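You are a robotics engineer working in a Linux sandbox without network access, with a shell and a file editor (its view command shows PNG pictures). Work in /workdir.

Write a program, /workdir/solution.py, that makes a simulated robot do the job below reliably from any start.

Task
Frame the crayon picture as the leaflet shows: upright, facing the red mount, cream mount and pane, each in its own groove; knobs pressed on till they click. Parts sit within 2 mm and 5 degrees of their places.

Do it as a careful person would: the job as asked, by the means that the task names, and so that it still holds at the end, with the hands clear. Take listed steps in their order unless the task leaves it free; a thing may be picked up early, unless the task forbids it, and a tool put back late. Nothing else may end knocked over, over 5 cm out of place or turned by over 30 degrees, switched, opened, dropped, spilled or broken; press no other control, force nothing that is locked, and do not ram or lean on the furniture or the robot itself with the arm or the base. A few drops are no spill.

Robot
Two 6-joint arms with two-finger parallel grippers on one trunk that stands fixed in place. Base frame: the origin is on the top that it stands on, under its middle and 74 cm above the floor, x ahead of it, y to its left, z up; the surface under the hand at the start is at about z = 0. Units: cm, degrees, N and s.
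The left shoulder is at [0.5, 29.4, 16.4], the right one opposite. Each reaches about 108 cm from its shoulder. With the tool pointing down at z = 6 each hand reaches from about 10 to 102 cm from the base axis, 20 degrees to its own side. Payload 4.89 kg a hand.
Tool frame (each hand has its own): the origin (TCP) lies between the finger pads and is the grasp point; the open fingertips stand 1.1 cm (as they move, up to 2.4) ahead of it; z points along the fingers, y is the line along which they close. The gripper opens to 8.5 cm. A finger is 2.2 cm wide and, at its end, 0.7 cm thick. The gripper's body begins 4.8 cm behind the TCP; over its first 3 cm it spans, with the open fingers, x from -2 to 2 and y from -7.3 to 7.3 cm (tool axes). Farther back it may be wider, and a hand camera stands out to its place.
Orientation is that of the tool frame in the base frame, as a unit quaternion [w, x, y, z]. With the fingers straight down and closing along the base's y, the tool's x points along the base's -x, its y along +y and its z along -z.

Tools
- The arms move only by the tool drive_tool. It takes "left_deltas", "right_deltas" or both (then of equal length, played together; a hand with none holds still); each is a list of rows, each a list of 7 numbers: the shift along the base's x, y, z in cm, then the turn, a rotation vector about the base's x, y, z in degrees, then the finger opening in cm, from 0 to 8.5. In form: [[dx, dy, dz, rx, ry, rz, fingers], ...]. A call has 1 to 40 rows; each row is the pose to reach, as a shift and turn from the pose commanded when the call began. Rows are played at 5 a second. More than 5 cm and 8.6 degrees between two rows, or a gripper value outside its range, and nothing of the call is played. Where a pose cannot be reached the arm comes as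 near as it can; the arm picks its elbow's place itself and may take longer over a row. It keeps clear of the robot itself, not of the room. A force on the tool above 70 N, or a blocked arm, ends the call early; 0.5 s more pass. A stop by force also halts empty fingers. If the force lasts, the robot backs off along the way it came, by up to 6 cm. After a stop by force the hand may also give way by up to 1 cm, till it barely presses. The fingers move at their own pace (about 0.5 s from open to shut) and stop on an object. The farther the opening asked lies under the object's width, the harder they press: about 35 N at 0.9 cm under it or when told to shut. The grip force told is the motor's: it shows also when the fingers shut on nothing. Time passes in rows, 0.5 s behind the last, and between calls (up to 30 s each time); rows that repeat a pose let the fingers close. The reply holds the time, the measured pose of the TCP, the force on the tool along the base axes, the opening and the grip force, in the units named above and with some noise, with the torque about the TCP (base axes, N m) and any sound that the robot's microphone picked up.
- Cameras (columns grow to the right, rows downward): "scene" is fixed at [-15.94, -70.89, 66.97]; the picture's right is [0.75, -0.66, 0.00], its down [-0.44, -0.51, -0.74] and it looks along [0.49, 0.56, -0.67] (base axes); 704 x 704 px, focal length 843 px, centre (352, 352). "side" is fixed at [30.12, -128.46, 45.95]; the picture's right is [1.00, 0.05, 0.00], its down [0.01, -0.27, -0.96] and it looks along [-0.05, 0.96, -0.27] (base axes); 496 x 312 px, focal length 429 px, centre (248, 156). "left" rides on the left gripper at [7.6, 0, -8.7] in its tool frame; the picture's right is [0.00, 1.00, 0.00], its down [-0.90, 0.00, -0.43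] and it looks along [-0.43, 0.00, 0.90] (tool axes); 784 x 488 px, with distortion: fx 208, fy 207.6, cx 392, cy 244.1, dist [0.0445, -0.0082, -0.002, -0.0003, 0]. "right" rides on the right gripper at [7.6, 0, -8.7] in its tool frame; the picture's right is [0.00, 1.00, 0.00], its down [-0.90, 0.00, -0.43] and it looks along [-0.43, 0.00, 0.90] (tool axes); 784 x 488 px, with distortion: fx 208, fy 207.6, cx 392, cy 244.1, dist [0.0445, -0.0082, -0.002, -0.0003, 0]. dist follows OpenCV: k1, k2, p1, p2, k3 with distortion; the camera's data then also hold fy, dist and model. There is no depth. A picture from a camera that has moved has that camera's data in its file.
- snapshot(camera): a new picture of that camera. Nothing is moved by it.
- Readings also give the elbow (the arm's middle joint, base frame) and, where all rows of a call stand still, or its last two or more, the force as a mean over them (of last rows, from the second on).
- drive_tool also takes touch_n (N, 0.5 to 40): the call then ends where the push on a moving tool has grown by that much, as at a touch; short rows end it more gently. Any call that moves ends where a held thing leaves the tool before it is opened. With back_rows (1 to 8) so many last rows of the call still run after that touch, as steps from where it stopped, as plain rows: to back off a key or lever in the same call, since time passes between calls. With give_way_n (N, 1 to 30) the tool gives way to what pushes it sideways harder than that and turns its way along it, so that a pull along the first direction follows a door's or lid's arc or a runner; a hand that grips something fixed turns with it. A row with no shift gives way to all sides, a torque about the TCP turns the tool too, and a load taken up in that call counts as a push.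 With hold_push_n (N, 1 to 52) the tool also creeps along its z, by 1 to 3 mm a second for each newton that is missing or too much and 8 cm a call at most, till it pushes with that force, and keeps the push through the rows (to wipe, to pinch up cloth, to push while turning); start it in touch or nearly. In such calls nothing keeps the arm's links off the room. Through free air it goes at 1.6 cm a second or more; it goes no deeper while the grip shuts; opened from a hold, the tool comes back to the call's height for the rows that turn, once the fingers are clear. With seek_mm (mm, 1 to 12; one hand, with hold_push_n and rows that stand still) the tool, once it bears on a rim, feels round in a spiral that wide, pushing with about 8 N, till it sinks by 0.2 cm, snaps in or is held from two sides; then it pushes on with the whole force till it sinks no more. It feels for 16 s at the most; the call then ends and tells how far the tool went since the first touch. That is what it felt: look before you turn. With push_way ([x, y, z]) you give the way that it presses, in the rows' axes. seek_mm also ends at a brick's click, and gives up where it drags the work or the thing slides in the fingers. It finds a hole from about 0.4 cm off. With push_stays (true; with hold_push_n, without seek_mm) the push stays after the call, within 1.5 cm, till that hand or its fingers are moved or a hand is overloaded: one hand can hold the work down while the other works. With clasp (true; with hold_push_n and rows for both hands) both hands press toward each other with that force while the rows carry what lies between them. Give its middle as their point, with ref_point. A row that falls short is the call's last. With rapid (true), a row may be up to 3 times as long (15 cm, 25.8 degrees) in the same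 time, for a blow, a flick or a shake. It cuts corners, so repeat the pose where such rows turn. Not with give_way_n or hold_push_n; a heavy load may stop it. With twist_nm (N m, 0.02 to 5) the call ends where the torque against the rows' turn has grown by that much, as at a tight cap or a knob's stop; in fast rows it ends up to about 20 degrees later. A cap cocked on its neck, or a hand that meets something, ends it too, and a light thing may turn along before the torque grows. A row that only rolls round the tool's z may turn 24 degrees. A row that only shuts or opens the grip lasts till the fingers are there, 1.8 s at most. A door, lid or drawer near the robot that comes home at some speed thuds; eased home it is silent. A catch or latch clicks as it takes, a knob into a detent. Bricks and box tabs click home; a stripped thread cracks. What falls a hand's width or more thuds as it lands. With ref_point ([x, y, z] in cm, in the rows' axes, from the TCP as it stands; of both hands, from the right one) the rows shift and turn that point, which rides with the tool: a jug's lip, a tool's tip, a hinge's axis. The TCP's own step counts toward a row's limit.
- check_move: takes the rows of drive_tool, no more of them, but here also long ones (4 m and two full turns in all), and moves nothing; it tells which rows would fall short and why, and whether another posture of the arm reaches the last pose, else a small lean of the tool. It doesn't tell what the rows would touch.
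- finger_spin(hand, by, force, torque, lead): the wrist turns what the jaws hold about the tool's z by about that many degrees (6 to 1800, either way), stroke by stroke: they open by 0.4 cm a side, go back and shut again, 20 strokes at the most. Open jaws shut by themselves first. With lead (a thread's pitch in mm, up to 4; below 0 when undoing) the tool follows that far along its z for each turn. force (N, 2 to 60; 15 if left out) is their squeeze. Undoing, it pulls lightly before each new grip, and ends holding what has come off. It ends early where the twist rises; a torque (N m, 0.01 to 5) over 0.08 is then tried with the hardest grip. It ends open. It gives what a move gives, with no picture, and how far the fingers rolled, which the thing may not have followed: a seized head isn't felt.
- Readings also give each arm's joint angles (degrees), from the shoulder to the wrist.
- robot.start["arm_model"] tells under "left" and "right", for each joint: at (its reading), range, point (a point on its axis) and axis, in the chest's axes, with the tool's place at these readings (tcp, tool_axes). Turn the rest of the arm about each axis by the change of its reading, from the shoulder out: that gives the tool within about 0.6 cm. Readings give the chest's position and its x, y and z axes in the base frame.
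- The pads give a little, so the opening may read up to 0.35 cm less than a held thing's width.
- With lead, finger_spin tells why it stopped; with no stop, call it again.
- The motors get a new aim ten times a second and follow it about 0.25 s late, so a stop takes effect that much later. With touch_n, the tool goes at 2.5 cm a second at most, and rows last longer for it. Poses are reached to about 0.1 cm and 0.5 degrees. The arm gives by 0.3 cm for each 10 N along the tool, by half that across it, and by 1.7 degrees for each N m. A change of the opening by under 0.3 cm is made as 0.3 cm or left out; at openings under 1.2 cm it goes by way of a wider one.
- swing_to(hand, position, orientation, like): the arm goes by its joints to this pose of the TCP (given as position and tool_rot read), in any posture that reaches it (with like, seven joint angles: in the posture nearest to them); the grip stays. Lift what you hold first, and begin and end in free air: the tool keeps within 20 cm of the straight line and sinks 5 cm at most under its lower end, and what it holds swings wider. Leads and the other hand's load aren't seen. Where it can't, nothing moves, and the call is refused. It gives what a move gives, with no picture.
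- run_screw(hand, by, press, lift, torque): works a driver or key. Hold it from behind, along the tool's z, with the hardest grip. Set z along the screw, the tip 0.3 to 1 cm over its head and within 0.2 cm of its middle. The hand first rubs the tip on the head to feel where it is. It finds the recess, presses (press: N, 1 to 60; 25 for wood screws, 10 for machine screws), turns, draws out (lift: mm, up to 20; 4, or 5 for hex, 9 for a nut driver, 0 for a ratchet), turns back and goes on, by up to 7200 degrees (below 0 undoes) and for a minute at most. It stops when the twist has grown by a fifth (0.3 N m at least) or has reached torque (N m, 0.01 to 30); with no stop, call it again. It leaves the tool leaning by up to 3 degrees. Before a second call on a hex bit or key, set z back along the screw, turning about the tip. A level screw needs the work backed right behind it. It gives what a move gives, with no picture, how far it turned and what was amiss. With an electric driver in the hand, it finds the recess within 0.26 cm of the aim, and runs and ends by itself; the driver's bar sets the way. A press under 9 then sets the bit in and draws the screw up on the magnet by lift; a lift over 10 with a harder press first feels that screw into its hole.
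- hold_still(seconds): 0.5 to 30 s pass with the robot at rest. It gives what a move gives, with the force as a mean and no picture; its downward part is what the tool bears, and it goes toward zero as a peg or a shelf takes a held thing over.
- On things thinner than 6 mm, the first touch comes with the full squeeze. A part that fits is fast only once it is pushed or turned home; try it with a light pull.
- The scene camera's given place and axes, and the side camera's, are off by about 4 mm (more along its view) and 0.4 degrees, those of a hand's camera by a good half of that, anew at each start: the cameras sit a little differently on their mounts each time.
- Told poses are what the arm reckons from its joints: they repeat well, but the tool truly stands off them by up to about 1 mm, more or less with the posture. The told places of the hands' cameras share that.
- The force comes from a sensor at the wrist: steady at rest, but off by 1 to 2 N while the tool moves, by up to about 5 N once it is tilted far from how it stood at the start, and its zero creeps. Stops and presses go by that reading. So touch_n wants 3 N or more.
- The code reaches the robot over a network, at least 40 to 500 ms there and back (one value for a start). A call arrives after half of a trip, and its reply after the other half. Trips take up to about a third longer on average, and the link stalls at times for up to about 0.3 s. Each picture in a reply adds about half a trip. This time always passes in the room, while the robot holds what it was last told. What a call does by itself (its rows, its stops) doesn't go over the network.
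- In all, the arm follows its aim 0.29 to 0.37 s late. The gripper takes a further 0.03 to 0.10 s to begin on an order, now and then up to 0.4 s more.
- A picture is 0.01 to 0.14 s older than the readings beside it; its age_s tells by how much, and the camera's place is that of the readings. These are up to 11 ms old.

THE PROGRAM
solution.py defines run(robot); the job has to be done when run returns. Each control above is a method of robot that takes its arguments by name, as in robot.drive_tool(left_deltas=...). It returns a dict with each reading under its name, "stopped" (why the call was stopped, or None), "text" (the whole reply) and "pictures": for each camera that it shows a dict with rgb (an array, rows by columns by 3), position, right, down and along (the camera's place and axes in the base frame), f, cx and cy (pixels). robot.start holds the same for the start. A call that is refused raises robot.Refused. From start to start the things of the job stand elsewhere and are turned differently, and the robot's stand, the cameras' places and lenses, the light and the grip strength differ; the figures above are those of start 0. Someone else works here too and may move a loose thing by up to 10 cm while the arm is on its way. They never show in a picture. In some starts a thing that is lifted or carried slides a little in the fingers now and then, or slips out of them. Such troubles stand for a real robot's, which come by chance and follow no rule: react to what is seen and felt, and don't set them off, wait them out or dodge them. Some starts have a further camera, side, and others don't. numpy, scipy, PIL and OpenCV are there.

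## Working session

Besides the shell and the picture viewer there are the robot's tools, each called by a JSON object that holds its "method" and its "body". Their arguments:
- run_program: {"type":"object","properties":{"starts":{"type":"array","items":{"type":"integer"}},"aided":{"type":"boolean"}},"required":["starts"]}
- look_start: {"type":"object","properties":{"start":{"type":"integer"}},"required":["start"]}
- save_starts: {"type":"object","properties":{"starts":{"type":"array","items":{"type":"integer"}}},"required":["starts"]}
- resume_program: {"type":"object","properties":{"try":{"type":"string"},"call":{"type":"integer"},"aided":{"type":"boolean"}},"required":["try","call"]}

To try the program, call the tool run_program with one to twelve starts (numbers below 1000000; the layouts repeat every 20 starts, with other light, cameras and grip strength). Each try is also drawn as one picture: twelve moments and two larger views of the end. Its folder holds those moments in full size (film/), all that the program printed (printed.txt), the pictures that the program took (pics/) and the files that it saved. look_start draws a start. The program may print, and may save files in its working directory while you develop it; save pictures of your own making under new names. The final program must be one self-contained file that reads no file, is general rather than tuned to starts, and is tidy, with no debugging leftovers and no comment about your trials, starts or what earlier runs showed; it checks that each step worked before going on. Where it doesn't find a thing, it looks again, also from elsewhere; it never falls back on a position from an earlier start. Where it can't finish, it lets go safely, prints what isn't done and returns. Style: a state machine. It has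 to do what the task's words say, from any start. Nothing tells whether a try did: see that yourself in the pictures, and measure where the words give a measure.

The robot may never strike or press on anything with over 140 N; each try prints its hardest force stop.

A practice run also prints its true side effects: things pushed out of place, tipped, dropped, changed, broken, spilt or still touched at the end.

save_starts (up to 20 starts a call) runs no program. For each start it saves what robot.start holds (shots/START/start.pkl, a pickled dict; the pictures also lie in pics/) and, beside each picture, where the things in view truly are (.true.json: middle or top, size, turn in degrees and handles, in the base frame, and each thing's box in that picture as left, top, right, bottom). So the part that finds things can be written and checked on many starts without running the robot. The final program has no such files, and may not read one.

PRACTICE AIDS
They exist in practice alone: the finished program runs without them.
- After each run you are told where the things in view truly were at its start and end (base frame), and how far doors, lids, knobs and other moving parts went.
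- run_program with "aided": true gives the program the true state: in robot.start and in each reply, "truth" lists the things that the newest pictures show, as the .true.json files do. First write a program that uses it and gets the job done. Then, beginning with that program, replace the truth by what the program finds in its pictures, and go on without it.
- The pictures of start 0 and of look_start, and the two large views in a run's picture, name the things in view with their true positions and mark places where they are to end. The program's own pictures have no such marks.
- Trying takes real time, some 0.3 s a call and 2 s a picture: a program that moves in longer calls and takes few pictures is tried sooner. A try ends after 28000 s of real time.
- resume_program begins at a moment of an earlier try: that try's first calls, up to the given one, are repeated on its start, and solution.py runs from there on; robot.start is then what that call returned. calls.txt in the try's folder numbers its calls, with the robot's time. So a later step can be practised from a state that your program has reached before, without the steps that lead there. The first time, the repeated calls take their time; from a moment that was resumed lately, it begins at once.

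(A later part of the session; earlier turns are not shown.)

```bash
cd /workdir && cat src/c_vision.py
```

```text
# --------------------------------------------------------------------------
# Pictures, and fitting shapes to their edges
# --------------------------------------------------------------------------

CAMERA_MOUNT = shift(7.6, 0, -8.75) @ turn(y=-25.5) @ turn(z=90)
PROFILE_STEP = 0.5
UNIT_STEPS = [nudge(1e-3 * row) for row in np.eye(6)]


def fingertip(opening):
    """How far the fingertips stand ahead of the TCP."""
    return 5.715 * np.sqrt(1 - (opening / 11.43 - 0.103) ** 2) - 3.285


def gripper_boxes(opening):
    """What the gripper hides, in the tool frame."""
    half, tip = opening / 2, fingertip(opening)
    boxes = [box(3.9, 4.5, (-16, -6.8)), box(2.0, 4.5, (-8, -4.8))]
    for side in (-1, 1):
        boxes += [box(1.15, (side * half, side * (half + 0.8)), (tip - 4, tip + 0.03)),
                  box(1.15, (side * (half + 0.7), side * (half + 1.6)), (tip - 4, tip - 0.3)),
                  box(2.0, (side * half, side * (half + 3.4)), (-8, tip - 3.5)),
                  box(2.0, (side * half, side * 7.4), (-8, tip - 5.5))]
    return boxes


class Unknown:
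    """A pose that pictures can correct; sigma tells how far it may be from its guess."""

    def __init__(self, pose, sigma=(0,) * 6):
        self.pose, self.pivot = pose, np.eye(4)
        self.expect(sigma)

    def expect(self, sigma):
        self.guess, self.sigma = self.pose.copy(), np.array(sigma, float)

    def stepped(self, step):
        return self.pose @ about(self.pivot, step)

    def strayed(self):
        return gap(self.guess @ self.pivot, self.pose @ self.pivot)


class Mount(Unknown):
    """How a camera sits on its hand, and the tone in which it shows the bare table."""

    def __init__(self):
        super().__init__(CAMERA_MOUNT)
        self.grey = None


class Thing(Unknown):
    """A shape whose pose is given in the room, on its parent thing, or in a hand's tool frame."""

    def __init__(self, name, pose, parent=None):
        super().__init__(pose)
        self.name, self.shape, self.parent = name, SHAPES[name], parent

    def world(self, tools=None):
        if self.parent in HANDS:
            return tools[self.parent] @ self.pose
        return self.pose if self.parent is None else self.parent.world() @ self.pose


class View:
    """One picture of a hand camera, with both hands as they stood."""

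    def __init__(self, picture, hand, tools, openings, mount):
        self.hand, self.tools, self.openings, self.mount = hand, tools, openings, mount
        self.offset = Unknown(np.eye(4))
        self.focal = np.array([picture["f"], picture.get("fy", picture["f"])])
        self.centre = np.array([picture["cx"], picture["cy"]]) - 0.5
        self.dist = picture.get("dist", np.zeros(5))
        self.rgb = np.asarray(picture["rgb"], np.float32)
        smooth = cv2.GaussianBlur(self.rgb, (0, 0), 0.6)
        self.tone = 12 * np.sqrt(smooth + 20)
        grain = self.tone - cv2.GaussianBlur(self.tone, (0, 0), 1.5)
        self.faint = 0.5 + 1.2 * float(np.median(np.abs(grain)))
        self.colours = None

    def tool(self, hand):
        return self.tools[hand] @ self.offset.pose if hand == self.hand else self.tools[hand]

    def camera(self):
        return self.tool(self.hand) @ self.mount.pose

    def seen(self, thing):
        """The thing's pose in the camera's axes."""
        return inverse(self.camera()) @ thing.world({hand: self.tool(hand) for hand in HANDS})

    def pixels(self, points):
        """Pixels of points given in the camera's axes; far outside for what is out of view."""
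        depth = np.maximum(points[..., 2], 1e-6)
        x, y = points[..., 0] / depth, points[..., 1] / depth
        ahead = x * x + y * y < 4.5
        x, y = np.where(ahead, x, 0), np.where(ahead, y, 0)
        r2 = x * x + y * y
        k1, k2, p1, p2, k3 = self.dist
        radial = 1 + r2 * (k1 + r2 * (k2 + r2 * k3))
        u = x * radial + 2 * p1 * x * y + p2 * (r2 + 2 * x * x)
        v = y * radial + 2 * p2 * x * y + p1 * (r2 + 2 * y * y)
        return np.where(ahead[..., None], np.stack([u, v], -1) * self.focal + self.centre, -1e3)

    def inside(self, pixels, margin=4):
        size = np.array(self.rgb.shape[1::-1])
        return np.all((pixels > margin) & (pixels < size - 1 - margin), axis=-1)

    def depth(self, rays, things, base=None):
        """How many of its own lengths each ray (camera axes) runs till it meets a gripper or a thing.

        What stands on the base counts as larger, lest its edges be taken for those of the base.
        """
        to_camera = inverse(self.camera())
        solids = [(to_camera @ self.tool(h), gripper_boxes(self.openings[h]), 0.05) for h in HANDS]
        solids += [(self.seen(t), *((t.shape.bulk, 0.35) if base and t.parent is base else (t.shape.solids, 0.04)))
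                   for t in things]
        return np.min([first_hit(rays, *solid) for solid in solids], axis=0)

    def hidden(self, points, things, own=None):
        """Which points (camera axes) lie behind a gripper, one of the things or their own thing."""
        blocked = self.depth(points, things, own) < 1 - 0.3 / np.linalg.norm(points, axis=-1)
        return blocked | (first_hit(points, self.seen(own), own.shape.solids, -0.03) < 1) if own else blocked


def first_hit(rays, pose, boxes, grow):
    eye, runs = inverse(pose)[:3, 3], pose[:3, :3].T @ rays.reshape(-1, 3).T
    reciprocal = 1 / np.where(np.abs(runs) < 1e-9, 1e-9, runs)
    nearest = np.full(runs.shape[1], 1e3)
    for low, high in boxes:
        a, b = (low - grow - eye)[:, None] * reciprocal, (high + grow - eye)[:, None] * reciprocal
        enter, leave = np.minimum(a, b).max(0), np.maximum(a, b).min(0)
        nearest = np.where((enter < leave) & (enter > 0), np.minimum(enter, nearest), nearest)
    return nearest.reshape(rays.shape[:-1])


def sample(image, pixels):
    """Bilinear values of an image at an array of pixels."""
    count = pixels[..., 0].size
    padded = np.zeros((-(-count // 1024) * 1024, 2), np.float32)
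    padded[:count] = pixels.reshape(-1, 2)
    values = cv2.remap(image, padded.reshape(-1, 1024, 2), None, cv2.INTER_LINEAR,
                       borderMode=cv2.BORDER_REPLICATE)
    return values.reshape((-1,) + image.shape[2:])[:count].reshape(pixels.shape[:-1] + image.shape[2:])


class Trace:
    """The visible edges of one thing in one view, and the contrast found across them."""

    def __init__(self, view, thing, things, reach):
        self.view, self.thing = view, thing
        pose = view.seen(thing)
        edges = thing.shape.edges(inverse(pose)[:3, 3])
        spans = np.linalg.norm(edges[:, 1] - edges[:, 0], axis=1)
        ranges = np.linalg.norm(carry(pose, edges.mean(1)), axis=1)
        counts = np.clip(np.round(spans / ranges * view.focal[0] / 7), 1, 30).astype(int)
        self.edge = np.repeat(np.arange(len(edges)), counts)
        along = np.concatenate([(np.arange(n) + 0.5) / n for n in counts])
        start, run = edges[self.edge, 0], (edges[:, 1] - edges[:, 0])[self.edge]
        points = start + run * along[:, None]
        half = 0.4 * run / counts[self.edge, None]
        ends = np.stack([carry(pose, points - half), carry(pose, points + half)])
        tips = view.pixels(ends)
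        tangent = tips[1] - tips[0]
        length = np.linalg.norm(tangent, axis=1)
        keep = view.inside(tips).all(0) & (length > 1.0)
        keep &= ~view.hidden(ends, [t for t in things if t is not thing], thing).any(0)
        self.points, self.edge, tangent = points[keep], self.edge[keep], tangent[keep]
        self.way = np.abs(run[keep]).argmax(1)
        self.normal = tangent[:, ::-1] * (1, -1) / length[keep, None]
        self.origin = self.project()
        self.weight = np.minimum(length[keep] / 5, 1) / self.crowding(length[keep]) ** 2
        self.offsets = np.arange(-reach, reach + 0.01, PROFILE_STEP)
        self.profile = self.contrast(tangent) if keep.any() else np.zeros((0, len(self.offsets)))

    def crowding(self, lengths):
        """For each sample, about how many edges run too close beside it to be told apart."""
        between = self.origin[None] - self.origin[:, None]
        across = np.abs(np.einsum("ijk,ik->ij", between, self.normal))
        beside = np.linalg.norm(between, axis=-1) < np.hypot(across, 0.63 * lengths[None])
        beside &= (self.edge[None] != self.edge[:, None]) & (np.abs(self.normal @ self.normal.T) > 0.9)
        return 1 + np.sum(beside * np.clip(3.2 - across, 0, 1), axis=1)

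    def contrast(self, tangent):
        offsets = np.r_[self.offsets[0] - PROFILE_STEP, self.offsets, self.offsets[-1] + PROFILE_STEP]
        strip = (self.origin[:, None, None] + offsets[None, :, None, None] * self.normal[:, None, None]
                 + np.linspace(-0.5, 0.5, 5)[None, None, :, None] * tangent[:, None, None])
        tones = sample(self.view.tone, strip).mean(2)
        return np.linalg.norm(tones[:, 2:] - tones[:, :-2], axis=-1) / np.sqrt(3)

    def project(self):
        return self.view.pixels(carry(self.view.seen(self.thing), self.points))

    def moved(self):
        """How far each sample has gone across its edge since the picture was read."""
        return np.sum((self.project() - self.origin) * self.normal, axis=1)

    def slopes(self, unknowns):
        """Pixels across each edge for a unit step in each of the unknowns' six ways."""
        base, result = self.moved(), np.zeros((len(self.points), 6 * len(unknowns)))
        for index, unknown in enumerate(unknowns):
            if unknown in (self.thing, self.thing.parent, self.view.offset, self.view.mount):
                pose = unknown.pose
                for way in np.flatnonzero(unknown.sigma):
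                    unknown.pose = unknown.stepped(UNIT_STEPS[way])
                    result[:, 6 * index + way] = (self.moved() - base) * 1e3
                    unknown.pose = pose
        return result

    def peaks(self):
        """Places across each edge where the contrast peaks, and how clear each peak is."""
        left, middle, right = self.profile[:, :-2], self.profile[:, 1:-1], self.profile[:, 2:]
        is_peak = (middle > left) & (middle >= right)
        bend = np.minimum(left - 2 * middle + right, -1e-6)
        places = self.offsets[1:-1] + PROFILE_STEP * np.clip(0.5 * (left - right) / bend, -1, 1)
        rival = 0.25 * ndimage.maximum_filter1d(middle, 13, axis=1)
        clear = middle ** 2 / (middle ** 2 + (1.5 * self.view.faint) ** 2 + rival ** 2)
        return places, np.where(is_peak, clear, 0)

    def match(self, width):
        """Each sample's distance to the best peak within about width pixels, and its worth."""
        places, clear = self.peaks()
        apart = places - self.moved()[:, None]
        worth = clear / (1 + (apart / width) ** 2) ** 2
        best = worth.argmax(1)[:, None]
        return np.take_along_axis(apart, best, 1)[:, 0], np.take_along_axis(worth, best, 1)[:, 0]


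def agreement(traces, unseen=0.0):
    """How well the pictures show the traced edges, from 0 to 1. Edges of each direction count alike."""
    ways, weights = (np.concatenate([getattr(t, name) for t in traces] + [[]]) for name in ("way", "weight"))
    if weights.sum() < 4:
        return unseen
    worth = np.concatenate([t.match(2.0)[1] for t in traces if len(t.points)])
    amounts = np.bincount(ways.astype(int), weights)
    return float(np.average(worth, weights=weights / np.maximum(amounts, 12)[ways.astype(int)]))


def support(thing, views, things, unseen=0.0):
    return agreement([Trace(view, thing, things, 6) for view in views], unseen)


def search(thing, views, things, spread):
    """Move a thing to where its edges meet the most contrast, within spread (six half ranges)."""
    ways = np.flatnonzero(spread)
    spread, kept = np.array(spread, float)[ways], thing.sigma
    thing.sigma = np.isin(np.arange(6), ways).astype(float)
    traces = [Trace(view, thing, things, 24) for view in views]
    slopes = np.vstack([t.slopes([thing])[:, ways] for t in traces])
    thing.sigma = kept
    if len(slopes) < 4:
        return
    weight = np.concatenate([t.weight for t in traces])
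    ridges = np.vstack([np.pad(t.peaks()[1], ((0, 0), (1, 1))) for t in traces])
    rows, middle = np.arange(len(slopes)), ridges.shape[1] // 2
    chance = np.random.default_rng(0)
    starts = np.vstack([np.zeros(len(ways)), chance.uniform(-1, 1, (2500, len(ways)))])
    for blur, scatter in ((2.0, 0.2), (1.3, 0.07), (0.8, 0.025), (0.8, 0)):
        kernel = np.exp(-0.5 * (np.arange(-12, 13) * PROFILE_STEP / blur) ** 2)
        padded = np.pad(ridges, ((0, 0), (12, 12)))
        field = np.max([k * padded[:, i:i + ridges.shape[1]] for i, k in enumerate(kernel)], axis=0)
        columns = np.round((starts * spread) @ slopes.T / PROFILE_STEP).astype(int) + middle
        scores = field[rows, np.clip(columns, 0, 2 * middle)] @ weight / weight.sum()
        best = starts[np.argsort(0.01 * (starts ** 2).sum(1) - scores)[:25]]
        starts = np.vstack([best, np.repeat(best, 50, 0) + chance.normal(0, scatter, (1250, len(ways)))])
    step = np.zeros(6)
    step[ways] = best[0] * spread
    thing.pose = thing.stepped(nudge(step))


def refine(fitted, views, things, widths=(2.0, 1.2, 0.8)):
    """Least-squares fit of all free poses to the edges; returns each fitted thing's support."""
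    unknowns = list(fitted) + [v.offset for v in views] + list({id(v.mount): v.mount for v in views}.values())
    unknowns = [u for u in unknowns if u.sigma.any()]
    sigma = np.concatenate([u.sigma for u in unknowns] + [np.zeros(0)])
    free = sigma > 0
    for width in widths:
        traces = [Trace(view, thing, things, 6) for view in views for thing in fitted]
        traces = [t for t in traces if len(t.points)]
        if not traces or not free.any():
            break
        slopes = np.vstack([t.slopes(unknowns) for t in traces])[:, free]
        for _ in range(4):
            apart, worth = map(np.concatenate, zip(*[t.match(width) for t in traces]))
            weight = worth * np.concatenate([t.weight for t in traces]) / 0.7 ** 2
            off = np.concatenate([u.strayed() for u in unknowns])[free]
            normal = slopes.T @ (slopes * weight[:, None]) + np.diag(sigma[free] ** -2)
            step = np.zeros(len(sigma))
            step[free] = np.linalg.solve(normal, slopes.T @ (weight * apart) - off / sigma[free] ** 2)
            for unknown, own_step in zip(unknowns, step.reshape(-1, 6)):
                unknown.pose = unknown.stepped(nudge(own_step))
    return [agreement([t for t in traces if t.thing is thing]) for thing in fitted]
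```

```bash
cd /workdir && cat src/d_find.py src/d_hunt.py src/e_arm.py
```

```text
# --------------------------------------------------------------------------
# Finding things anywhere on the table
# --------------------------------------------------------------------------

CELL = 0.3
TABLE_X, TABLE_Y = np.arange(2, 70, CELL), np.arange(-78, 72, CELL)


def ramp(value, zero, one):
    return np.clip((value - zero) / (one - zero), 0, 1)


def log_tones(view):
    return np.log(cv2.GaussianBlur(view.rgb, (0, 0), 0.8) + 4)


def table_tones(view):
    """The tones that a picture has in places all over the table."""
    points = carry(inverse(view.camera()), grid(np.arange(12, 56), np.arange(-55, 56), 0))
    pixels = view.pixels(points)
    return sample(log_tones(view), pixels)[view.inside(pixels) & ~view.hidden(points, [])]


def of_hue(tones, tone, tolerance):
    return tones[np.ptp(tones - tone, axis=1) < tolerance]


def balance(views):
    """Take the commonest hue in one camera's pictures of the whole table for that of the bare table."""
    tones = np.vstack([table_tones(view) for view in views])
    tones = tones[tones.mean(1) > np.percentile(tones.mean(1), 20)]
    views[0].mount.grey = np.median(max((of_hue(tones, tone, 0.04) for tone in tones[::20]), key=len), axis=0)


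def colours(view):
    """How much each pixel has of each of the kit's colours, with the bare table taken as grey."""
    if view.colours is None:
        bare = of_hue(table_tones(view), view.mount.grey, 0.05)
        tones = log_tones(view) - np.median(np.vstack([bare] + 30 * [view.mount.grey]), axis=0)
        red, yellow, light = tones[..., 0] - tones[..., 1], tones[..., 1] - tones[..., 2], tones.mean(2)
        dull = np.maximum(np.abs(red), np.abs(yellow))
        found = {
            "wood": ramp(yellow, 0.1, 0.2) * ramp(red - 0.75 * yellow, 0.05, 0) * ramp(light, -0.6, -0.3),
            "walnut": ramp(red, 0.08, 0.18) * ramp(red - 0.68 * yellow, -0.03, 0.04) * ramp(red, 0.85, 0.7),
            "brass": ramp(yellow, 0.38, 0.55) * ramp(red - 0.45 * yellow, 0.06, -0.02) * ramp(light, -1.2, -0.8),
            "red": ramp(red, 0.5, 0.8),
            "grey": ramp(dull, 0.16, 0.08) * ramp(light, 0.4, 0.2),
            "white": ramp(dull, 0.22, 0.14) * ramp(light, 0.1, 0.35),
            "sky": ramp(red + yellow, -0.02, -0.12),
        }
        found.update({"not " + name: 1 - found[name] for name in ("brass", "white")})
        view.colours = {name: value.astype(np.float32) for name, value in found.items()}
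    return view.colours


def colour_share(colour, thing, points, views, things):
    """The mean of a colour over those of a thing's points that the views show, or None."""
    values = []
    for view in views:
        seen = carry(view.seen(thing), points)
        pixels = view.pixels(seen)
        clear = view.inside(pixels) & ~view.hidden(seen, [t for t in things if t is not thing])
        values += list(sample(colours(view)[colour], pixels)[clear])
    return float(np.mean(values)) if values else None


def looks_right(thing, views, things):
    """How well the thing's colours are shown where it is thought to be, from 0 to 1."""
    shares = [colour_share(cue, thing, points, views, things)
              for cue, points in thing.shape.marks if not cue.startswith("edge")]
    return min((share for share in shares if share is not None), default=1.0)


class TopView:
    """Pictures laid out on level planes over the table, to slide shapes over."""

    def __init__(self, views):
        self.views, self.planes, self.maps = views, {}, {}

    def plane(self, height):
        if height not in self.planes:
            x, y = np.meshgrid(TABLE_X, TABLE_Y, indexing="ij")
            layers = []
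            for view in self.views:
                points = carry(inverse(view.camera()), np.stack([x, y, np.full_like(x, height)], -1))
                pixels = view.pixels(points)
                clear = np.kron(~view.hidden(points[::3, ::3], []), np.ones((3, 3), bool))[:len(x), :x.shape[1]]
                clear = ndimage.binary_erosion(clear & view.inside(pixels), iterations=2)
                layers.append((view, pixels, clear.astype(np.float32)))
            self.planes[height] = layers
        return self.planes[height]

    def fuse(self, height, layers):
        weights = [clear for _, _, clear in self.plane(height)]
        return (sum(w * layer for w, layer in zip(weights, layers)) + 0.003) / (sum(weights) + 0.01)

    def colour(self, name, height):
        if (name, height) not in self.maps:
            layers = [sample(colours(view)[name], pixels) for view, pixels, _ in self.plane(height)]
            self.maps[name, height] = self.fuse(height, layers)
        return self.maps[name, height]

    def edge(self, direction, height):
        """How clearly an edge runs across the direction (degrees) at or next to each cell."""
        if ("edge", height) not in self.maps:
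            tensors = []
            for view, pixels, _ in self.plane(height):
                dx, dy = np.gradient(sample(view.tone, pixels) / view.faint, axis=(0, 1))
                tensors.append([cv2.blur(t.mean(2), (2, 2)) for t in (dx * dx - dy * dy, 2 * dx * dy)])
            self.maps["edge", height] = tensors
        c, s = float(np.cos(np.radians(2 * direction))), float(np.sin(np.radians(2 * direction)))
        energies = [np.maximum(c * a + s * b, 0) for a, b in self.maps["edge", height]]
        return self.fuse(height, [cv2.dilate(e / (e + 6), np.ones((3, 3), np.uint8)) for e in energies])

    def candidates(self, shape, yaws, count):
        """The likeliest poses of a shape that stands on the table, turned by one of the yaws."""
        best = np.zeros((len(TABLE_X), len(TABLE_Y)), np.float32)
        best_yaw, border = np.zeros_like(best), 90
        for yaw in yaws:
            pose, score = turn(z=yaw), 1.0
            for cue, points in shape.marks:
                points, total = carry(pose, points), 0.0
                for height in set(np.round(points[:, 2], 1)):
                    if cue.startswith("edge"):
                        axis = pose[:3, "xy".index(cue[-1])]
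                        field = self.edge(np.degrees(np.arctan2(axis[1], axis[0])), height)
                    else:
                        field = self.colour(cue, height)
                    field = np.pad(field, border)
                    level = points[np.round(points[:, 2], 1) == height]
                    for i, j in np.round(level[:, :2] / CELL).astype(int) + border:
                        total = total + field[i:i + best.shape[0], j:j + best.shape[1]]
                score = score * total / len(points)
            best_yaw[score > best] = yaw
            best = np.maximum(best, score)
        best = best ** (1 / len(shape.marks))
        result = []
        for _ in range(count):
            i, j = np.unravel_index(cv2.blur(best, (2, 2)).argmax(), best.shape)
            if best[i, j] > 0.25:
                result.append(flat(TABLE_X[i], TABLE_Y[j], 0, best_yaw[i, j]))
            best[max(i - 9, 0):i + 10, max(j - 9, 0):j + 10] = 0
        return result


# --------------------------------------------------------------------------
# Finding a part that lies any way up
# --------------------------------------------------------------------------

DIRECTIONS, UNSEEN = 8, 0.3
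FACES = np.array([turn(), turn(x=180), turn(x=90), turn(x=-90), turn(y=90), turn(y=-90)])


class Evidence:
    """The edges of a picture that the known things do not account for, sorted by their direction."""

    def __init__(self, view, known):
        self.view, self.fields = view, {}
        height, width = view.tone.shape[:2]
        pixels = np.stack(np.meshgrid(np.arange(0, width, 2.0), np.arange(0, height, 2.0)), -1)
        lens = np.array([[view.focal[0], 0, view.centre[0]], [0, view.focal[1], view.centre[1]], [0, 0, 1]])
        rays = cv2.undistortPoints(pixels.reshape(-1, 1, 2), lens, np.array(view.dist, float))
        rays = np.c_[rays[:, 0], np.ones(len(rays))].reshape(*pixels.shape[:2], 3)
        depth = view.depth(rays, known)
        for leaflet in (thing for thing in known if thing.name == "leaflet"):
            depth[first_hit(rays, view.seen(leaflet), leaflet.shape.bulk, 0) < depth] = 0
        self.depth = depth.repeat(2, 0).repeat(2, 1)[:height, :width].astype(np.float32)

        fresh = np.ones((height, width), np.uint8)
        for thing in known:
            trace = Trace(view, thing, known, 1)
            along = 7 * trace.normal[:, ::-1] * (1, -1)
            strokes = np.round(np.stack([trace.origin - along, trace.origin + along], 1)).astype(np.int32)
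            cv2.polylines(fresh, strokes, False, 0, 4)

        dy, dx = np.gradient((view.tone - cv2.GaussianBlur(view.tone, (0, 0), 2.5)) / view.faint, axis=(0, 1))
        x, y = np.meshgrid(*[np.arange(-5, 6)] * 2)
        energies = []
        for angle in np.arange(DIRECTIONS) * np.pi / DIRECTIONS:
            c, s = float(np.cos(angle)), float(np.sin(angle))
            line = np.exp(-0.5 * (((c * x + s * y) / 3) ** 2 + ((c * y - s * x) / 0.6) ** 2)).astype(np.float32)
            line[line < 0.1] = 0
            energies.append(np.square(cv2.filter2D(c * dy - s * dx, -1, line / line.sum())).mean(2))
        strongest = np.max(energies, 0)
        rival = 0.15 * cv2.dilate(strongest, np.ones((7, 7), np.uint8)) + 0.25
        clutter = 8 * cv2.GaussianBlur(np.median(energies, 0), (0, 0), 6)
        self.ridges = [fresh * energy / (strongest + rival + clutter) for energy in energies]

    def field(self, blur):
        """The ridges, each widened to about blur pixels."""
        if blur not in self.fields:
            disc = cv2.getStructuringElement(cv2.MORPH_ELLIPSE, (2 * round(blur) + 1,) * 2)
            self.fields[blur] = np.array([cv2.GaussianBlur(cv2.dilate(ridge, disc), (0, 0), 0.3 + blur / 2)
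                                          for ridge in self.ridges])
        return self.fields[blur]

    def spots(self, pixels, depths):
        """Rows and columns of the pixels, and whether what lies there is in sight."""
        sighted = self.view.inside(pixels)
        columns, rows = np.moveaxis(np.where(sighted[..., None], pixels + 0.5, 0).astype(np.int32), -1, 0)
        return rows, columns, sighted & (depths < self.depth[rows, columns] + 0.6)

    def rate(self, shape, poses, blur):
        """For each pose a row: how well the picture shows the shape's edges and colours there."""
        poses = (inverse(self.view.camera()) @ poses).astype(np.float32)

        def project(points):
            seen = np.einsum("nij,kj->nki", poses[:, :3, :3], points.astype(np.float32), optimize=True)
            seen += poses[:, None, :3, 3]
            return self.view.pixels(seen), seen[..., 2]

        cues = []
        if len(shape.sketch):
            lengths = np.linalg.norm(shape.sketch[:, 1] - shape.sketch[:, 0], axis=1)
            pieces = [np.linspace(*edge, int(length // 3.5) + 2) for edge, length in zip(shape.sketch, lengths)]
            starts, ends = (np.vstack([piece[span] for piece in pieces]) for span in (np.s_[:-1], np.s_[1:]))
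            middles = (starts + ends) / 2
            (pixels, depths), (ahead, _) = project(middles), project(0.9 * middles + 0.1 * ends)
            run = ahead - pixels
            bins = np.round(np.arctan2(run[..., 1], run[..., 0]) * DIRECTIONS / np.pi).astype(np.int32) % DIRECTIONS
            rows, columns, sighted = self.spots(pixels, depths)
            eyes = -np.einsum("nji,nj->ni", poses[:, :3, :3], poses[:, :3, 3])
            outward = np.isclose(middles, shape.bulk[0][1]) * 1.0 - np.isclose(middles, shape.bulk[0][0])
            facing = np.any(outward * (eyes[:, None] - middles) > 0, axis=-1) | (np.abs(outward).sum(1) < 2)
            values = np.where(sighted, self.field(blur)[bins, rows, columns], UNSEEN)
            cues.append(np.sum(values * facing, 1) / np.maximum(facing.sum(1), 1))
        for colour, points in shape.marks:
            rows, columns, sighted = self.spots(*project(points))
            cues.append(np.where(sighted, colours(self.view)[colour][rows, columns], UNSEEN).mean(1))
        return np.transpose(cues)


def resting_poses(shape, near, count):
    """Poses by chance in which a shape might have come to rest, most of them near a place."""
    chance = np.random.default_rng(3)
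    heights = np.ptp(shape.corners @ FACES[:, 2, :3].T, axis=0)
    likely = 1 / (heights + 3)
    tilts = chance.normal(0, 1, (count, 3)) * (1, 1, 0) * chance.choice((0, 8, 25), (count, 1))
    yaws = chance.uniform(0, 360, (count, 1)) * UP
    poses = nudges(np.c_[0 * yaws, yaws]) @ nudges(np.c_[0 * tilts, tilts])
    poses = poses @ FACES[chance.choice(len(FACES), count, p=likely / likely.sum())]
    poses[:, :2, 3] = near[:2] + chance.normal(0, 1, (count, 2)) * chance.choice((5, 10, 25), (count, 1))
    poses = poses @ inverse(shape.centre)
    floors = chance.choice((0, 0, RACK_FLOOR, BOARD_TOP, BOARD_TOP, FOOT_TOP), count)
    poses[:, 2, 3] = floors - (poses[:, 2, :3] @ shape.corners.T).min(1)
    return poses


def hunt(shape, evidence, poses, pivot, ways, count):
    """Let the best of many guessed poses climb by random steps about the pivot; returns the best few."""
    chance = np.random.default_rng(4)

    def rate(guesses, blur):
        lots = np.array_split(guesses, len(guesses) // 8000 + 1)
        return np.concatenate([np.mean([seen.rate(shape, lot, blur) for seen in evidence], 0).prod(1) for lot in lots])

    scores = rate(poses, 6)
    for keep, blur, stride in ((600, 6, 1), (400, 6, 1), (250, 4, 0.8), (150, 4, 0.6), (100, 2, 0.4), (70, 2, 0.3),
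                               (50, 1, 0.2), (50, 1, 0.1)):
        poses = poses[np.argsort(-scores)[:keep]]
        steps = chance.normal(0, stride, (len(poses), 50, 6)) * ways * (chance.random((len(poses), 50, 6)) < 0.6)
        steps[:, 0] = 0
        tries = poses.repeat(50, 0) @ about(pivot, nudges(steps.reshape(-1, 6)))
        rates = rate(tries, blur).reshape(-1, 50)
        poses, scores = tries[50 * np.arange(len(poses)) + rates.argmax(1)], rates.max(1)
    best = []
    for pose in poses[np.argsort(-scores)]:
        if all(np.linalg.norm(gap(pose @ shape.centre, other @ shape.centre)[:3]) > 0.8 for other in best):
            best.append(pose)
    return best[:count]


# --------------------------------------------------------------------------
# The arms' bulk, to keep them off the room, each other and themselves
# --------------------------------------------------------------------------

UPPER_ARM, FOREARM, WRIST_OFFSET, WRIST_LINK, WRIST_TO_TCP = 42.5, 39.2, 13.4, 10.0, 24.2
PALM = np.vstack([np.c_[grid((-1, 0, 1), (-2, 0, 2), -5.8), np.full(9, 1.0)],
                  [(0, 0, -11, 4.4), (8.0, 0, -10.3, 3.0), (5.0, 0, -12.5, 2.0)]])


def beads(start, end, radius, count):
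    """Spheres (x, y, z, radius) strung from start to end."""
    return np.c_[np.linspace(start, end, count), np.full(count, radius)]


TRUNK = np.vstack([beads((0, 0, 4), (0, 0, 14), 7.5, 3), beads((0, 0, 16), (-16, 0, 72), 4.5, 14)])


def hand_spheres(opening):
    """The gripper and its camera in the tool frame, without the finger pads."""
    half, tip = opening / 2, fingertip(opening)
    spheres = [beads((0, 0, -8.6), (0, 0, -17), 4.4, 4), [(8.0, 0, -10.3, 3.0), (5.0, 0, -12.5, 2.0)]]
    for side in (-1, 1):
        spheres += [beads((0, side * (half + 1.1), tip - 4.6), (0, side * 5.0, -6.5), 2.0, 3)]
    return np.vstack(spheres)


def pad_spheres(opening):
    half, tip, sides = opening / 2, fingertip(opening), np.array([-1, 1])
    layers = [(grid((-1.1, 1.1), np.r_[sides * half, sides * (half + 0.7)], tip), 0),
              (grid((-0.75, 0, 0.75), sides * (half + 0.35), tip - np.linspace(0.35, 3.4, 6)), 0.35),
              (grid((-0.5, 0.5), sides * (half + 0.9), tip - 2.7), 0.6)]
    return np.vstack([np.c_[points, np.full(len(points), radius)] for points, radius in layers])


def place_spheres(pose, spheres):
    return np.c_[carry(pose, spheres[:, :3]), spheres[:, 3]]


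def sphere_gap(first, second):
    distance = np.linalg.norm(first[:, None, :3] - second[None, :, :3], axis=-1)
    return float((distance - first[:, None, 3] - second[None, :, 3]).min())


def box_gap(spheres, pose, boxes):
    boxes = np.array(boxes)
    local = carry(inverse(pose), spheres[:, :3])[:, None]
    beyond = np.maximum(boxes[None, :, 0] - local, local - boxes[None, :, 1])
    distance = np.linalg.norm(np.maximum(beyond, 0), axis=-1) + np.minimum(beyond.max(-1), 0)
    return float((distance - spheres[:, None, 3]).min())


def overlap(first, second):
    """How deep two boxes, each a pair of a pose and a box, lie in each other; below 0 if they are apart."""
    axes = [pose[:3, :3].T for pose, _ in (first, second)]
    axes = np.vstack(axes + [np.cross(axes[0][:, None], axes[1][None]).reshape(-1, 3)])
    lengths = np.linalg.norm(axes, axis=1)
    axes = axes[lengths > 0.02] / lengths[lengths > 0.02, None]
    one, other = (carry(pose, grid(*extent.T)) @ axes.T for pose, extent in (first, second))
    return float(np.minimum(one.max(0) - other.min(0), other.max(0) - one.min(0)).min())


class Posture:
    """Where an arm's links are, elbow up, when its tool has a given pose."""

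    def __init__(self, shoulder, tool, opening):
        side, axis = np.sign(shoulder[1]), tool[:3, 2]
        wrist = tool[:3, 3] - WRIST_TO_TCP * axis
        out = (wrist - shoulder)[:2]
        span = np.linalg.norm(out)
        heading = np.arctan2(out[1], out[0]) + side * np.arcsin(min(WRIST_OFFSET / span, 1))
        ahead = np.array([np.cos(heading), np.sin(heading), 0])
        inward = side * np.array([ahead[1], -ahead[0], 0])
        link = side * np.cross(inward, axis)
        square = np.linalg.norm(link)
        link /= max(square, 1e-6)
        knuckle = wrist - WRIST_LINK * link
        far, high = (knuckle - shoulder) @ ahead, knuckle[2] - shoulder[2]
        stretch = np.hypot(far, high)
        bend = (UPPER_ARM ** 2 + stretch ** 2 - FOREARM ** 2) / (2 * UPPER_ARM * stretch)
        rise = np.arctan2(high, far) + np.arccos(np.clip(bend, -1, 1))
        elbow = shoulder + UPPER_ARM * (np.cos(rise) * ahead + np.sin(rise) * UP)

        self.heading = side * np.degrees(heading)
        self.roll = np.degrees(np.arctan2(link @ tool[:3, 1], -link @ tool[:3, 0]))
        self.reached = (span > WRIST_OFFSET + 3 and 16 < stretch < UPPER_ARM + FOREARM - 2
                        and square > 0.35 and abs(self.roll) < 172 and np.degrees(rise) < 175)
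        self.root = np.vstack([beads(shoulder - 14 * UP, shoulder + 1 * UP, 6.8, 4),
                               beads(shoulder + 4 * inward, shoulder + 15.8 * inward, 6.2, 4),
                               beads(shoulder + 13.8 * inward, elbow + 13.8 * inward, 5.2, 12)])
        self.middle = np.vstack([beads(elbow + 2 * inward, elbow + 15 * inward, 6.0, 4),
                                 beads(elbow + 0.7 * inward, knuckle - 12.7 * inward, 4.3, 12),
                                 beads(knuckle - 14 * inward, knuckle, 4.3, 5)])
        self.end = np.vstack([beads(knuckle - link, wrist + link, 4.3, 4),
                              beads(wrist - 2 * axis, wrist + 6 * axis, 4.3, 3),
                              place_spheres(tool, hand_spheres(opening))])
        self.pads = place_spheres(tool, pad_spheres(opening))
        self.spheres = np.vstack([self.root, self.middle, self.end])

    def own_gap(self):
        return min(sphere_gap(np.vstack([self.end, self.pads]), self.root),
                   sphere_gap(self.end[7:], self.middle[:16]))
```

```bash
cd /workdir && cat src/g_scout.py
```

```text
# --------------------------------------------------------------------------
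# Keeping track of the things
# --------------------------------------------------------------------------

LEVEL = np.array([1, 1, 0, 0, 0, 0.0])
TURNED = np.array([0, 0, 0, 0, 0, 1.0])
POSTURE_ERROR = np.array([0.08, 0.08, 0.08, 0.1, 0.1, 0.1])
FREE_SIGMA, FREE_STRIDE = np.array([0.4, 0.4, 0.4, 4, 4, 4]), np.array([1, 1, 1, 6, 6, 6.0])
PADS, SLIDES = shift(z=1.4), np.array([1, 0, 1, 0, 1, 0])
HELD_SIGMA, ASKEW_SIGMA = np.array([0.25, 0.03, 0.2, 0.4, 1.2, 0.4]), np.array([0.25, 0.03, 0.2, 1.0, 1.2, 1.0])
SKEWS = [about(PADS, turn(x, 0, z)) for x, z in ((0, 0), (2, -2.5), (-2, 2.5), (2, 2.5), (-2, -2.5))]
SEAT_SIGMA = np.array([0.1, 0.08, 0.08, 0.4, 0.3, 0.7])
OVERVIEWS = (((42, 32, 38, 0), (38, 8, 38, 0)), ((36, 24, 42, 0), (46, 14, 36, -40)),
             ((48, 34, 44, 25), (32, 4, 42, 0)))


class Lost(Trouble):
    """A thing is not where it was last seen."""

    def __init__(self, thing):
        super().__init__(f"the {thing.name} is not where it was")
        self.thing = thing


def face_points(heights, half=6.0):
    return grid(np.linspace(-half, half, 9), 0, heights)


def sky(picture, views):
    """How much sky the picture has where it should; a face that is not seen counts as neither way."""
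    views = [view for view in views if inverse(view.seen(picture))[1, 3] > 4]
    share = colour_share("sky", picture, face_points((9.5, 10.2, 10.9)), views, [])
    return 0.2 if share is None else share


def flips(part):
    """The part's pose, and the three that fill the same box the other ways round."""
    return [part.pose @ about(part.shape.centre, turn(*axis)) for axis in np.vstack([np.zeros(3), 180 * np.eye(3)])]


def rolls(post):
    """A post's pose rolled by quarter turns, with a face level if it lies, and either end first."""
    pose = post.pose @ post.shape.centre
    level = np.degrees(np.arctan2(pose[2, 1], pose[2, 0])) if abs(pose[2, 2]) < 0.9 else 0
    return [pose @ turn(z=level + roll) @ turn(x=end) @ inverse(post.shape.centre)
            for roll in range(0, 360, 90) for end in (0, 180)]


def between_pads(part):
    """The nearest pose in the tool frame in which a held part lies square between the pads."""
    across = part.pose[:3, np.abs(part.pose[1, :3]).argmax()]
    square = Rotation.align_vectors([(0, 1, 0)], [across * np.sign(across[1])])[0].as_matrix()
    pose = about(PADS, rigid(rotation=square)) @ part.pose
    return shift(y=-(pose @ part.shape.centre)[1, 3]) @ pose


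def telling(part, sigma):
    """Six amounts without the turns, if the part is too round to show them."""
    return np.array(sigma, float) * (1, 1, 1, *[part.name != "knob"] * 3)


def alike(first, second):
    return first.name == second.name or first.name in SHEETS and second.name in SHEETS


def pinched(shape, pose, opening):
    """Whether a shape with that pose in the tool frame lies against both pads."""
    tip = fingertip(opening)
    pads = [grid((-1, 0, 1), side * opening / 2, tip - np.arange(0.2, 3.5, 0.5)) for side in (-1, 1)]
    return all(box_gap(np.c_[pad, np.full(len(pad), 0.25)], pose, shape.bulk) < 0 for pad in pads)


def best_start(thing, starts, views, fit, others=()):
    """Run fit(index) from each start of a thing, with the cameras and the others as they were; keep the best."""
    unknowns = [thing, *others] + [view.offset for view in views]
    rest, outcomes = [unknown.pose for unknown in unknowns[1:]], []
    for index, start in enumerate(starts):
        for unknown, pose in zip(unknowns, [start] + rest):
            unknown.pose = pose
        outcomes.append((fit(index), thing.guess, [unknown.pose for unknown in unknowns]))
    score, thing.guess, poses = max(outcomes, key=lambda outcome: outcome[0])
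    for unknown, pose in zip(unknowns, poses):
        unknown.pose = pose
    return score


class Scout:
    """Looks for the things with the hands' cameras."""

    def __init__(self, rig):
        self.rig, self.rounds, self.slots = rig, 0, []

    def overview(self):
        """Pictures of the whole table, from other places each time."""
        rig, views = self.rig, []
        for hand in HANDS:
            if not rig.things:
                rig.lift(hand, max(38 - rig.tool(hand)[2, 3], 0), 4)
            rig.park(hand)
        for hand in HANDS:
            for x, y, z, yaw in OVERVIEWS[self.rounds % len(OVERVIEWS)]:
                rig.travel(hand, hand_pose((x, SIDE[hand] * y, z), SIDE[hand] * yaw))
                views.append(rig.look(hand))
                views[-1].offset.expect(POSTURE_ERROR)
            balance(views[-2:])
            rig.park(hand)
        self.rounds += 1
        return views

    def look_at(self, hand, points, facings, distance):
        """A list with a picture of the points from about one of the facings, if the hand can get there."""
        if not self.rig.travel_to_any(hand, self.rig.vantages(hand, points, facings, distance)):
            return []
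        view = self.rig.look(hand)
        view.offset.expect(POSTURE_ERROR)
        return [view]

    def fit(self, thing, views, sigma, spread=None):
        """Fit a thing where it was or, if clearly better, within spread; returns a score from 0 to 1."""
        things, starts = self.rig.things, [thing.pose]
        if spread is not None:
            search(thing, views, things, spread)
            starts.append(thing.pose)

        def fit(index):
            thing.expect(sigma)
            return refine([thing], views, things)[0] + 0.04 * (index == 0)

        best_start(thing, starts, views, fit)
        return refine([thing], views, things, (0.8,))[0] * min(2 * looks_right(thing, views, things), 1)

    def fit_best(self, thing, starts, views, sigma, spread=None):
        """Fit a thing from each of several starts, of which the first is the likeliest; returns the best score."""
        score = best_start(thing, starts, views, lambda i: self.fit(thing, views, sigma, spread) + 0.03 * (i == 0))
        thing.expect(sigma)
        return score

    def best_along(self, thing, poses, views, count):
        """Of a row of poses, those at which the thing's edges are best shown."""
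        rates = np.array([support(thing, views, self.rig.things) for thing.pose in poses])
        peaks = np.flatnonzero(rates == ndimage.maximum_filter1d(rates, 7))
        return [poses[index] for index in peaks[np.argsort(-rates[peaks])][:count]]

    def track(self, thing, views, sigma, spread, least=0.4):
        """Bring a thing's pose up to date."""
        before = thing.pose
        if self.fit(thing, views, sigma, spread) < least:
            thing.pose = before
            raise Lost(thing)

    def track_seated(self, part, views):
        """Fit a part where it was put in or, if clearly better, higher up."""
        seat, part.pivot = part.pose, part.shape.centre
        rises = np.arange(2.2 if part.name in SHEETS else 0.3, 6, 0.15)  # any lower, a sheet looks like its neighbours
        starts = [seat] + self.best_along(part, [shift(z=rise) @ seat for rise in rises], views, 2)

        def fit(raised):
            return self.fit(part, views, telling(part, (2 if raised else 1) * SEAT_SIGMA)) + (0 if raised else 0.1)

        if best_start(part, starts, views, fit) < 0.48:
            part.pose = seat
            raise Lost(part)

    def glance(self, hand):
        """Check that the foot and the boards stand where they did, as far as a camera shows them."""
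        view, things = self.rig.look(hand), self.rig.things
        for thing in things:
            if thing.name in ("foot", "board") and Trace(view, thing, things, 6).weight.sum() > 30:
                before = thing.pose
                score, thing.pose = self.fit(thing, [view], LEVEL + TURNED, LEVEL + 2 * TURNED), before
                if score < 0.45:
                    raise Lost(thing)

    def sightings(self, name, top, yaws, count):
        """Things of one shape anywhere on the table, as pairs of a score and the thing, best first."""
        found = [Thing(name, pose) for pose in top.candidates(SHAPES[name], yaws, count)]
        scores = [self.fit(thing, top.views, LEVEL + 3 * TURNED, LEVEL + 4 * TURNED) for thing in found]
        return sorted(((s, t) for s, t in zip(scores, found) if s > 0.42), key=lambda pair: -pair[0])

    def survey(self):
        """Find the foot, the leaflet and the two boards with what they bear."""
        self.rig.things = []
        top = TopView(self.overview())
        found = {name: self.sightings(name, top, np.arange(*span, 3), count) for name, span, count in
                 (("foot", (0, 180), 3), ("leaflet", (-45, 46), 2), ("board", (0, 180), 6))}
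        for name, sightings in found.items():
            if not sightings:
                raise Trouble(f"no {name} is to be seen")
        boards = [(score, Thing("board", board.pose @ turn(z=yaw)))
                  for score, board in found["board"] for yaw in (0, 180)]

        def cradled(board):
            return [Thing(name, pose, board) for name, pose in CRADLES]

        def slotted(board):
            return [Thing("pane", pose, board) for pose in SLOTS]

        def parts_score(score, board):
            return score * np.mean([looks_right(part, top.views, []) for part in cradled(board)])

        def sheets_score(score, board):
            for sheet in (sheets := slotted(board)):
                sheet.expect((0.2, 0.1, 0, 3, 0, 0))
            return score * np.mean(refine(sheets, top.views, []))

        parts_board = max(boards, key=lambda pair: parts_score(*pair))[1]
        boards = [pair for pair in boards if np.linalg.norm(gap(pair[1].pose, parts_board.pose)[:3]) > 22]
        if not boards:
            raise Trouble("only one board is to be seen")
        sheet_board = max(boards, key=lambda pair: sheets_score(*pair))[1]
        self.rig.things = [found["foot"][0][1], found["leaflet"][0][1], parts_board, sheet_board,
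                           *cradled(parts_board), *slotted(sheet_board)]
        self.slots = [Thing("slot", pose, sheet_board) for pose in SLOTS]

    def calibrate(self, hand, foot):
        """Find how a camera sits on its hand, from pictures of the foot at several turns and heights."""
        rig, views = self.rig, []
        rig.park(OTHER[hand], [rig.posture(hand, hand_pose(foot.pose[:3, 3] + (0, 0, 20), 0))])
        for yaw, height in ((80, 22), (0, 12), (-90, 24), (-160, 14)):
            goals = [hand_pose((*foot.pose[:2, 3], height + rise), SIDE[hand] * yaw) @ shift(x=-4)
                     for rise in (0, 4, 8, 13)]
            if rig.travel_to_any(hand, goals):
                views.append(rig.look(hand))
        if len(views) < 3:
            raise Trouble("the foot cannot be looked at from enough sides")
        for view in views:
            view.offset.expect(POSTURE_ERROR / 2)
        mount = rig.mounts[hand]
        mount.pose = CAMERA_MOUNT
        mount.expect((0.3, 0.3, 0.3, 0.4, 0.4, 0.4))
        fitted = [thing for thing in rig.things if thing.name in ("foot", "board")]
        for thing in fitted:
            thing.expect((0.5, 0.5, 0.03, 0, 0, 1))
        refine(fitted, views, rig.things, (4, 3, 2, 1.2, 0.8))
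        mount.expect(np.zeros(6))
        if min(support(foot, [view], rig.things) for view in views) < 0.4:
            raise Lost(foot)

    def name_sheets(self, sheets):
        """Tell the four sheets apart by their looks, and give each the picture's facing."""
        board, views = sheets[0].parent, []
        hand = "left" if board.pose[1, 3] > 0 else "right"
        corners = carry(board.pose, grid((-8.5, 8.5), (-10.5, 8.1), 12))
        for side in (1, -1):
            views += self.look_at(hand, corners, [board.pose[:3, :3] @ (0, side, 1.1)], 24)
        if not views:
            raise Trouble("the sheets cannot be looked at")
        self.track(board, views, 0.5 * LEVEL + TURNED, LEVEL + 2 * TURNED)
        for sheet in sheets:
            self.track(sheet, views, (0.2, 0.1, 0.04, 2, 0, 0.5), (0.3, 0.2, 0, 5, 0, 0), least=0.25)

        def share(colour, sheet, points):
            return colour_share(colour, sheet, points, views, []) or 0.0

        def drawing(sheet, yaw):
            return sky(Thing("picture", sheet.world() @ turn(z=yaw)), views)

        def framed(sheet):
            window = Thing("cream mount", sheet.pose, board)
            window.shape = Shape(window.shape.lines)
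            return support(window, views, [])

        scores = [(1 - share("wood", s, face_points((3, 4.5, 6))) + max(drawing(s, 0), drawing(s, 180)) - framed(s),
                   3 * share("red", s, face_points(11.4)), 2 * framed(s), 0) for s in sheets]
        names = max(itertools.permutations(range(4)), key=lambda order: sum(s[i] for s, i in zip(scores, order)))
        picture = sheets[names.index(0)]
        facing = 0 if drawing(picture, 0) > drawing(picture, 180) else 180
        for sheet, index in zip(sheets, names):
            sheet.name, sheet.shape, sheet.pose = SHEETS[index], SHAPES[SHEETS[index]], sheet.pose @ turn(z=facing)

    def upright(self, part):
        """A part's pose in the room; for a sheet in a slot, where it stands without a lean and so will not bind."""
        for slot in self.slots if part.name in SHEETS else ():
            x, y, z = (local := inverse(slot.world()) @ part.world())[:3, 3]
            if abs(x) < 1 and abs(y) < 0.6 and abs(z) < 0.5 and tilt_of(local) < 8 and abs(local[1, 0]) < 0.06:
                return slot.world() @ flat(x, 0, 0, 180 * (local[0, 0] < 0))
        return part.world()

    def relocate(self, views):
        """Find the foot, the boards and the leaflet again, wherever they have been moved."""
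        top = TopView(views)
        for thing in self.rig.things:
            if thing.name in ("foot", "board", "leaflet"):
                before, yaws = thing.pose, yaw_of(thing.pose) + np.arange(-60, 61, 3)
                starts = [pose for pose in top.candidates(thing.shape, yaws, 6) if within(before, pose, 18, 90)]
                if self.fit_best(thing, [before] + starts, views, LEVEL + 3 * TURNED, LEVEL + 4 * TURNED) < 0.35:
                    thing.pose = before
                    raise Lost(thing)

    def look_around(self, points, distance, count):
        """Slanting pictures of some points from several sides."""
        centre = np.mean(points, axis=0)
        hand = "left" if centre[1] > 0 else "right"
        views, bearings = [], np.radians(50 * self.rounds + np.arange(count) * 360 / count)
        for bearing in bearings:
            views += self.look_at(hand, points, [(np.cos(bearing), np.sin(bearing), 1.2)], distance)
        return views

    def close_views(self, part):
        corners = part.shape.corners
        return self.look_around(carry(part.pose, corners), 11 + 0.6 * np.ptp(corners, axis=0).max(), 3)

    def found_seated(self, part, seat, views):
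        """Whether pictures from afar, and then close ones, show a part at its seat."""
        before = part.world()
        part.pose, part.parent, part.pivot = seat, None, part.shape.centre
        if self.fit(part, views, SEAT_SIGMA) > 0.55 and self.fit(part, self.close_views(part), SEAT_SIGMA) > 0.66:
            return True
        part.pose = before
        return False

    def find(self, part, views, likely):
        """Find a part however it lies; likely lists poses where it may well be."""
        shape, known = part.shape, [thing for thing in self.rig.things if thing is not part] + self.slots
        near = carry(part.world() @ shape.centre, (0, 0, 0)) * (1, 1, 0)
        views = views + self.look_around(near + grid((-7, 7), (-7, 7), 4), 27, 3)
        poses = np.concatenate([likely, resting_poses(shape, near, 150000)])
        guesses = hunt(shape, [Evidence(view, known) for view in views], poses, shape.centre, FREE_STRIDE, 5)
        before = part.world()
        part.parent, part.pivot = None, shape.centre
        fits = [(self.fit_best(part, [guess], views, FREE_SIGMA), part.pose) for guess in guesses + likely]
        twins = [thing.world() @ thing.shape.centre for thing in known if alike(thing, part)]

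        def possible(pose):
            apart = all(np.linalg.norm((pose @ shape.centre - twin)[:3, 3]) > 0.45 for twin in twins)
            return apart and carry(pose, shape.corners)[:, 2].min() > -1.2

        closer = [(0.5, before)]
        for _, part.pose in sorted((fit for fit in fits if possible(fit[1])), key=lambda fit: -fit[0])[:2]:
            closer.append((self.look_closely(part, known) * possible(part.pose), part.pose))
            if closer[-1][0] > 0.62:
                break
        part.pose = max(closer, key=lambda fit: fit[0])[1]
        if part.pose is before:
            raise Lost(part)

    def look_closely(self, part, known):
        """Fit a part in all six ways to close pictures, and tell which way round it is; returns the score."""
        shape, views = part.shape, self.close_views(part)
        if len(views) < 2:
            return 0.0
        if part.name == "knob":
            centre = rigid(carry(part.pose @ shape.centre, (0, 0, 0)))
            turns = [turn(), turn(x=180)] + [turn(z=yaw) @ turn(x=90) for yaw in range(0, 360, 30)]
            return self.fit_best(part, [centre @ way @ inverse(shape.centre) for way in turns], views,
                                 (0.3, 0.3, 0.3, 8, 8, 0), (0.5, 0.5, 0.5, 0, 0, 0))
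        steps = np.random.default_rng(5).normal(0, 1, (6000, 6)) * FREE_STRIDE
        guesses = hunt(shape, [Evidence(view, known) for view in views], part.pose @ about(shape.centre, nudges(steps)),
                       shape.centre, FREE_STRIDE / 2, 3)
        self.fit_best(part, [part.pose] + guesses, views, FREE_SIGMA, FREE_STRIDE * 0.6)
        if part.name == "post":
            self.fit_best(part, [part.pose] + rolls(part), views, FREE_SIGMA, (1.3, 1.3, 2, 0, 0, 0))
            return self.fit_best(part, flips(part), views, FREE_SIGMA, (0.3, 0.3, 3, 0, 0, 0))
        if part.name == "picture":
            part.pose = max(flips(part), key=lambda pose: sky(Thing("picture", pose), views))
        else:
            part.pose = max(flips(part), key=lambda pose: pose[2, 2])
        return self.fit(part, views, FREE_SIGMA)

    def track_held(self, part, views, wide=False):
        """Bring a held part's pose up to date: it may have slid or turned between the pads."""
        things, tool, opening = self.rig.things, views[0].tools[part.parent], views[0].openings[part.parent]
        before = part.pose = part.pose if part.name in SHEETS and not wide else between_pads(part)
        part.pivot = inverse(before) @ PADS
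        sigma = telling(part, HELD_SIGMA)
        if part.name == "post" and opening < 1.2:
            sigma[[1, 5]] = 0.3, 4

        def held(poses):
            return [pose for pose in poses if pinched(part.shape, pose, opening)]

        def fit_sheet(_):
            """A sheet may also sit askew; the less it would have moved, the likelier."""
            score = self.fit(part, views, ASKEW_SIGMA, 2 * ASKEW_SIGMA)
            moved = gap(before @ part.pivot, part.pose @ part.pivot)
            return score - 0.025 * np.linalg.norm(moved[:3]) - 0.02 * np.linalg.norm(moved[[3, 5]])

        def fit(starts):
            if part.name in SHEETS:
                starts = [skew @ start for start in [before] + starts for skew in SKEWS]
                score = best_start(part, starts, views, fit_sheet)
                part.expect(ASKEW_SIGMA)
                refine([part], views, things)
            else:
                score = self.fit_best(part, starts, views, sigma, 2 * sigma * SLIDES)
            return score * len(held([part.pose]))

        slides = [shift(*tool[2, :3] * (-depth, 0, -depth)) @ before for depth in np.arange(0, 6, 0.12)]
        score = fit(self.best_along(part, held(slides) or [before], views, 2))
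        if score < 0.55 and part.name != "knob" or wide:
            spread = (2, 0, 2, 0, 25, 0) if wide else (1, 0, 1.5, 0, 8, 0)
            guesses = tool @ before @ about(part.pivot, nudges(np.random.default_rng(6).normal(0, spread, (6000, 6))))
            evidence = [Evidence(view, [thing for thing in things if thing is not part]) for view in views]
            guesses = inverse(tool) @ hunt(part.shape, evidence, guesses, part.pivot, FREE_STRIDE * SLIDES / 2, 3)
            score = fit([part.pose] + held(guesses))
        if score < 0.42:
            part.pose = before
            raise Lost(part)
```

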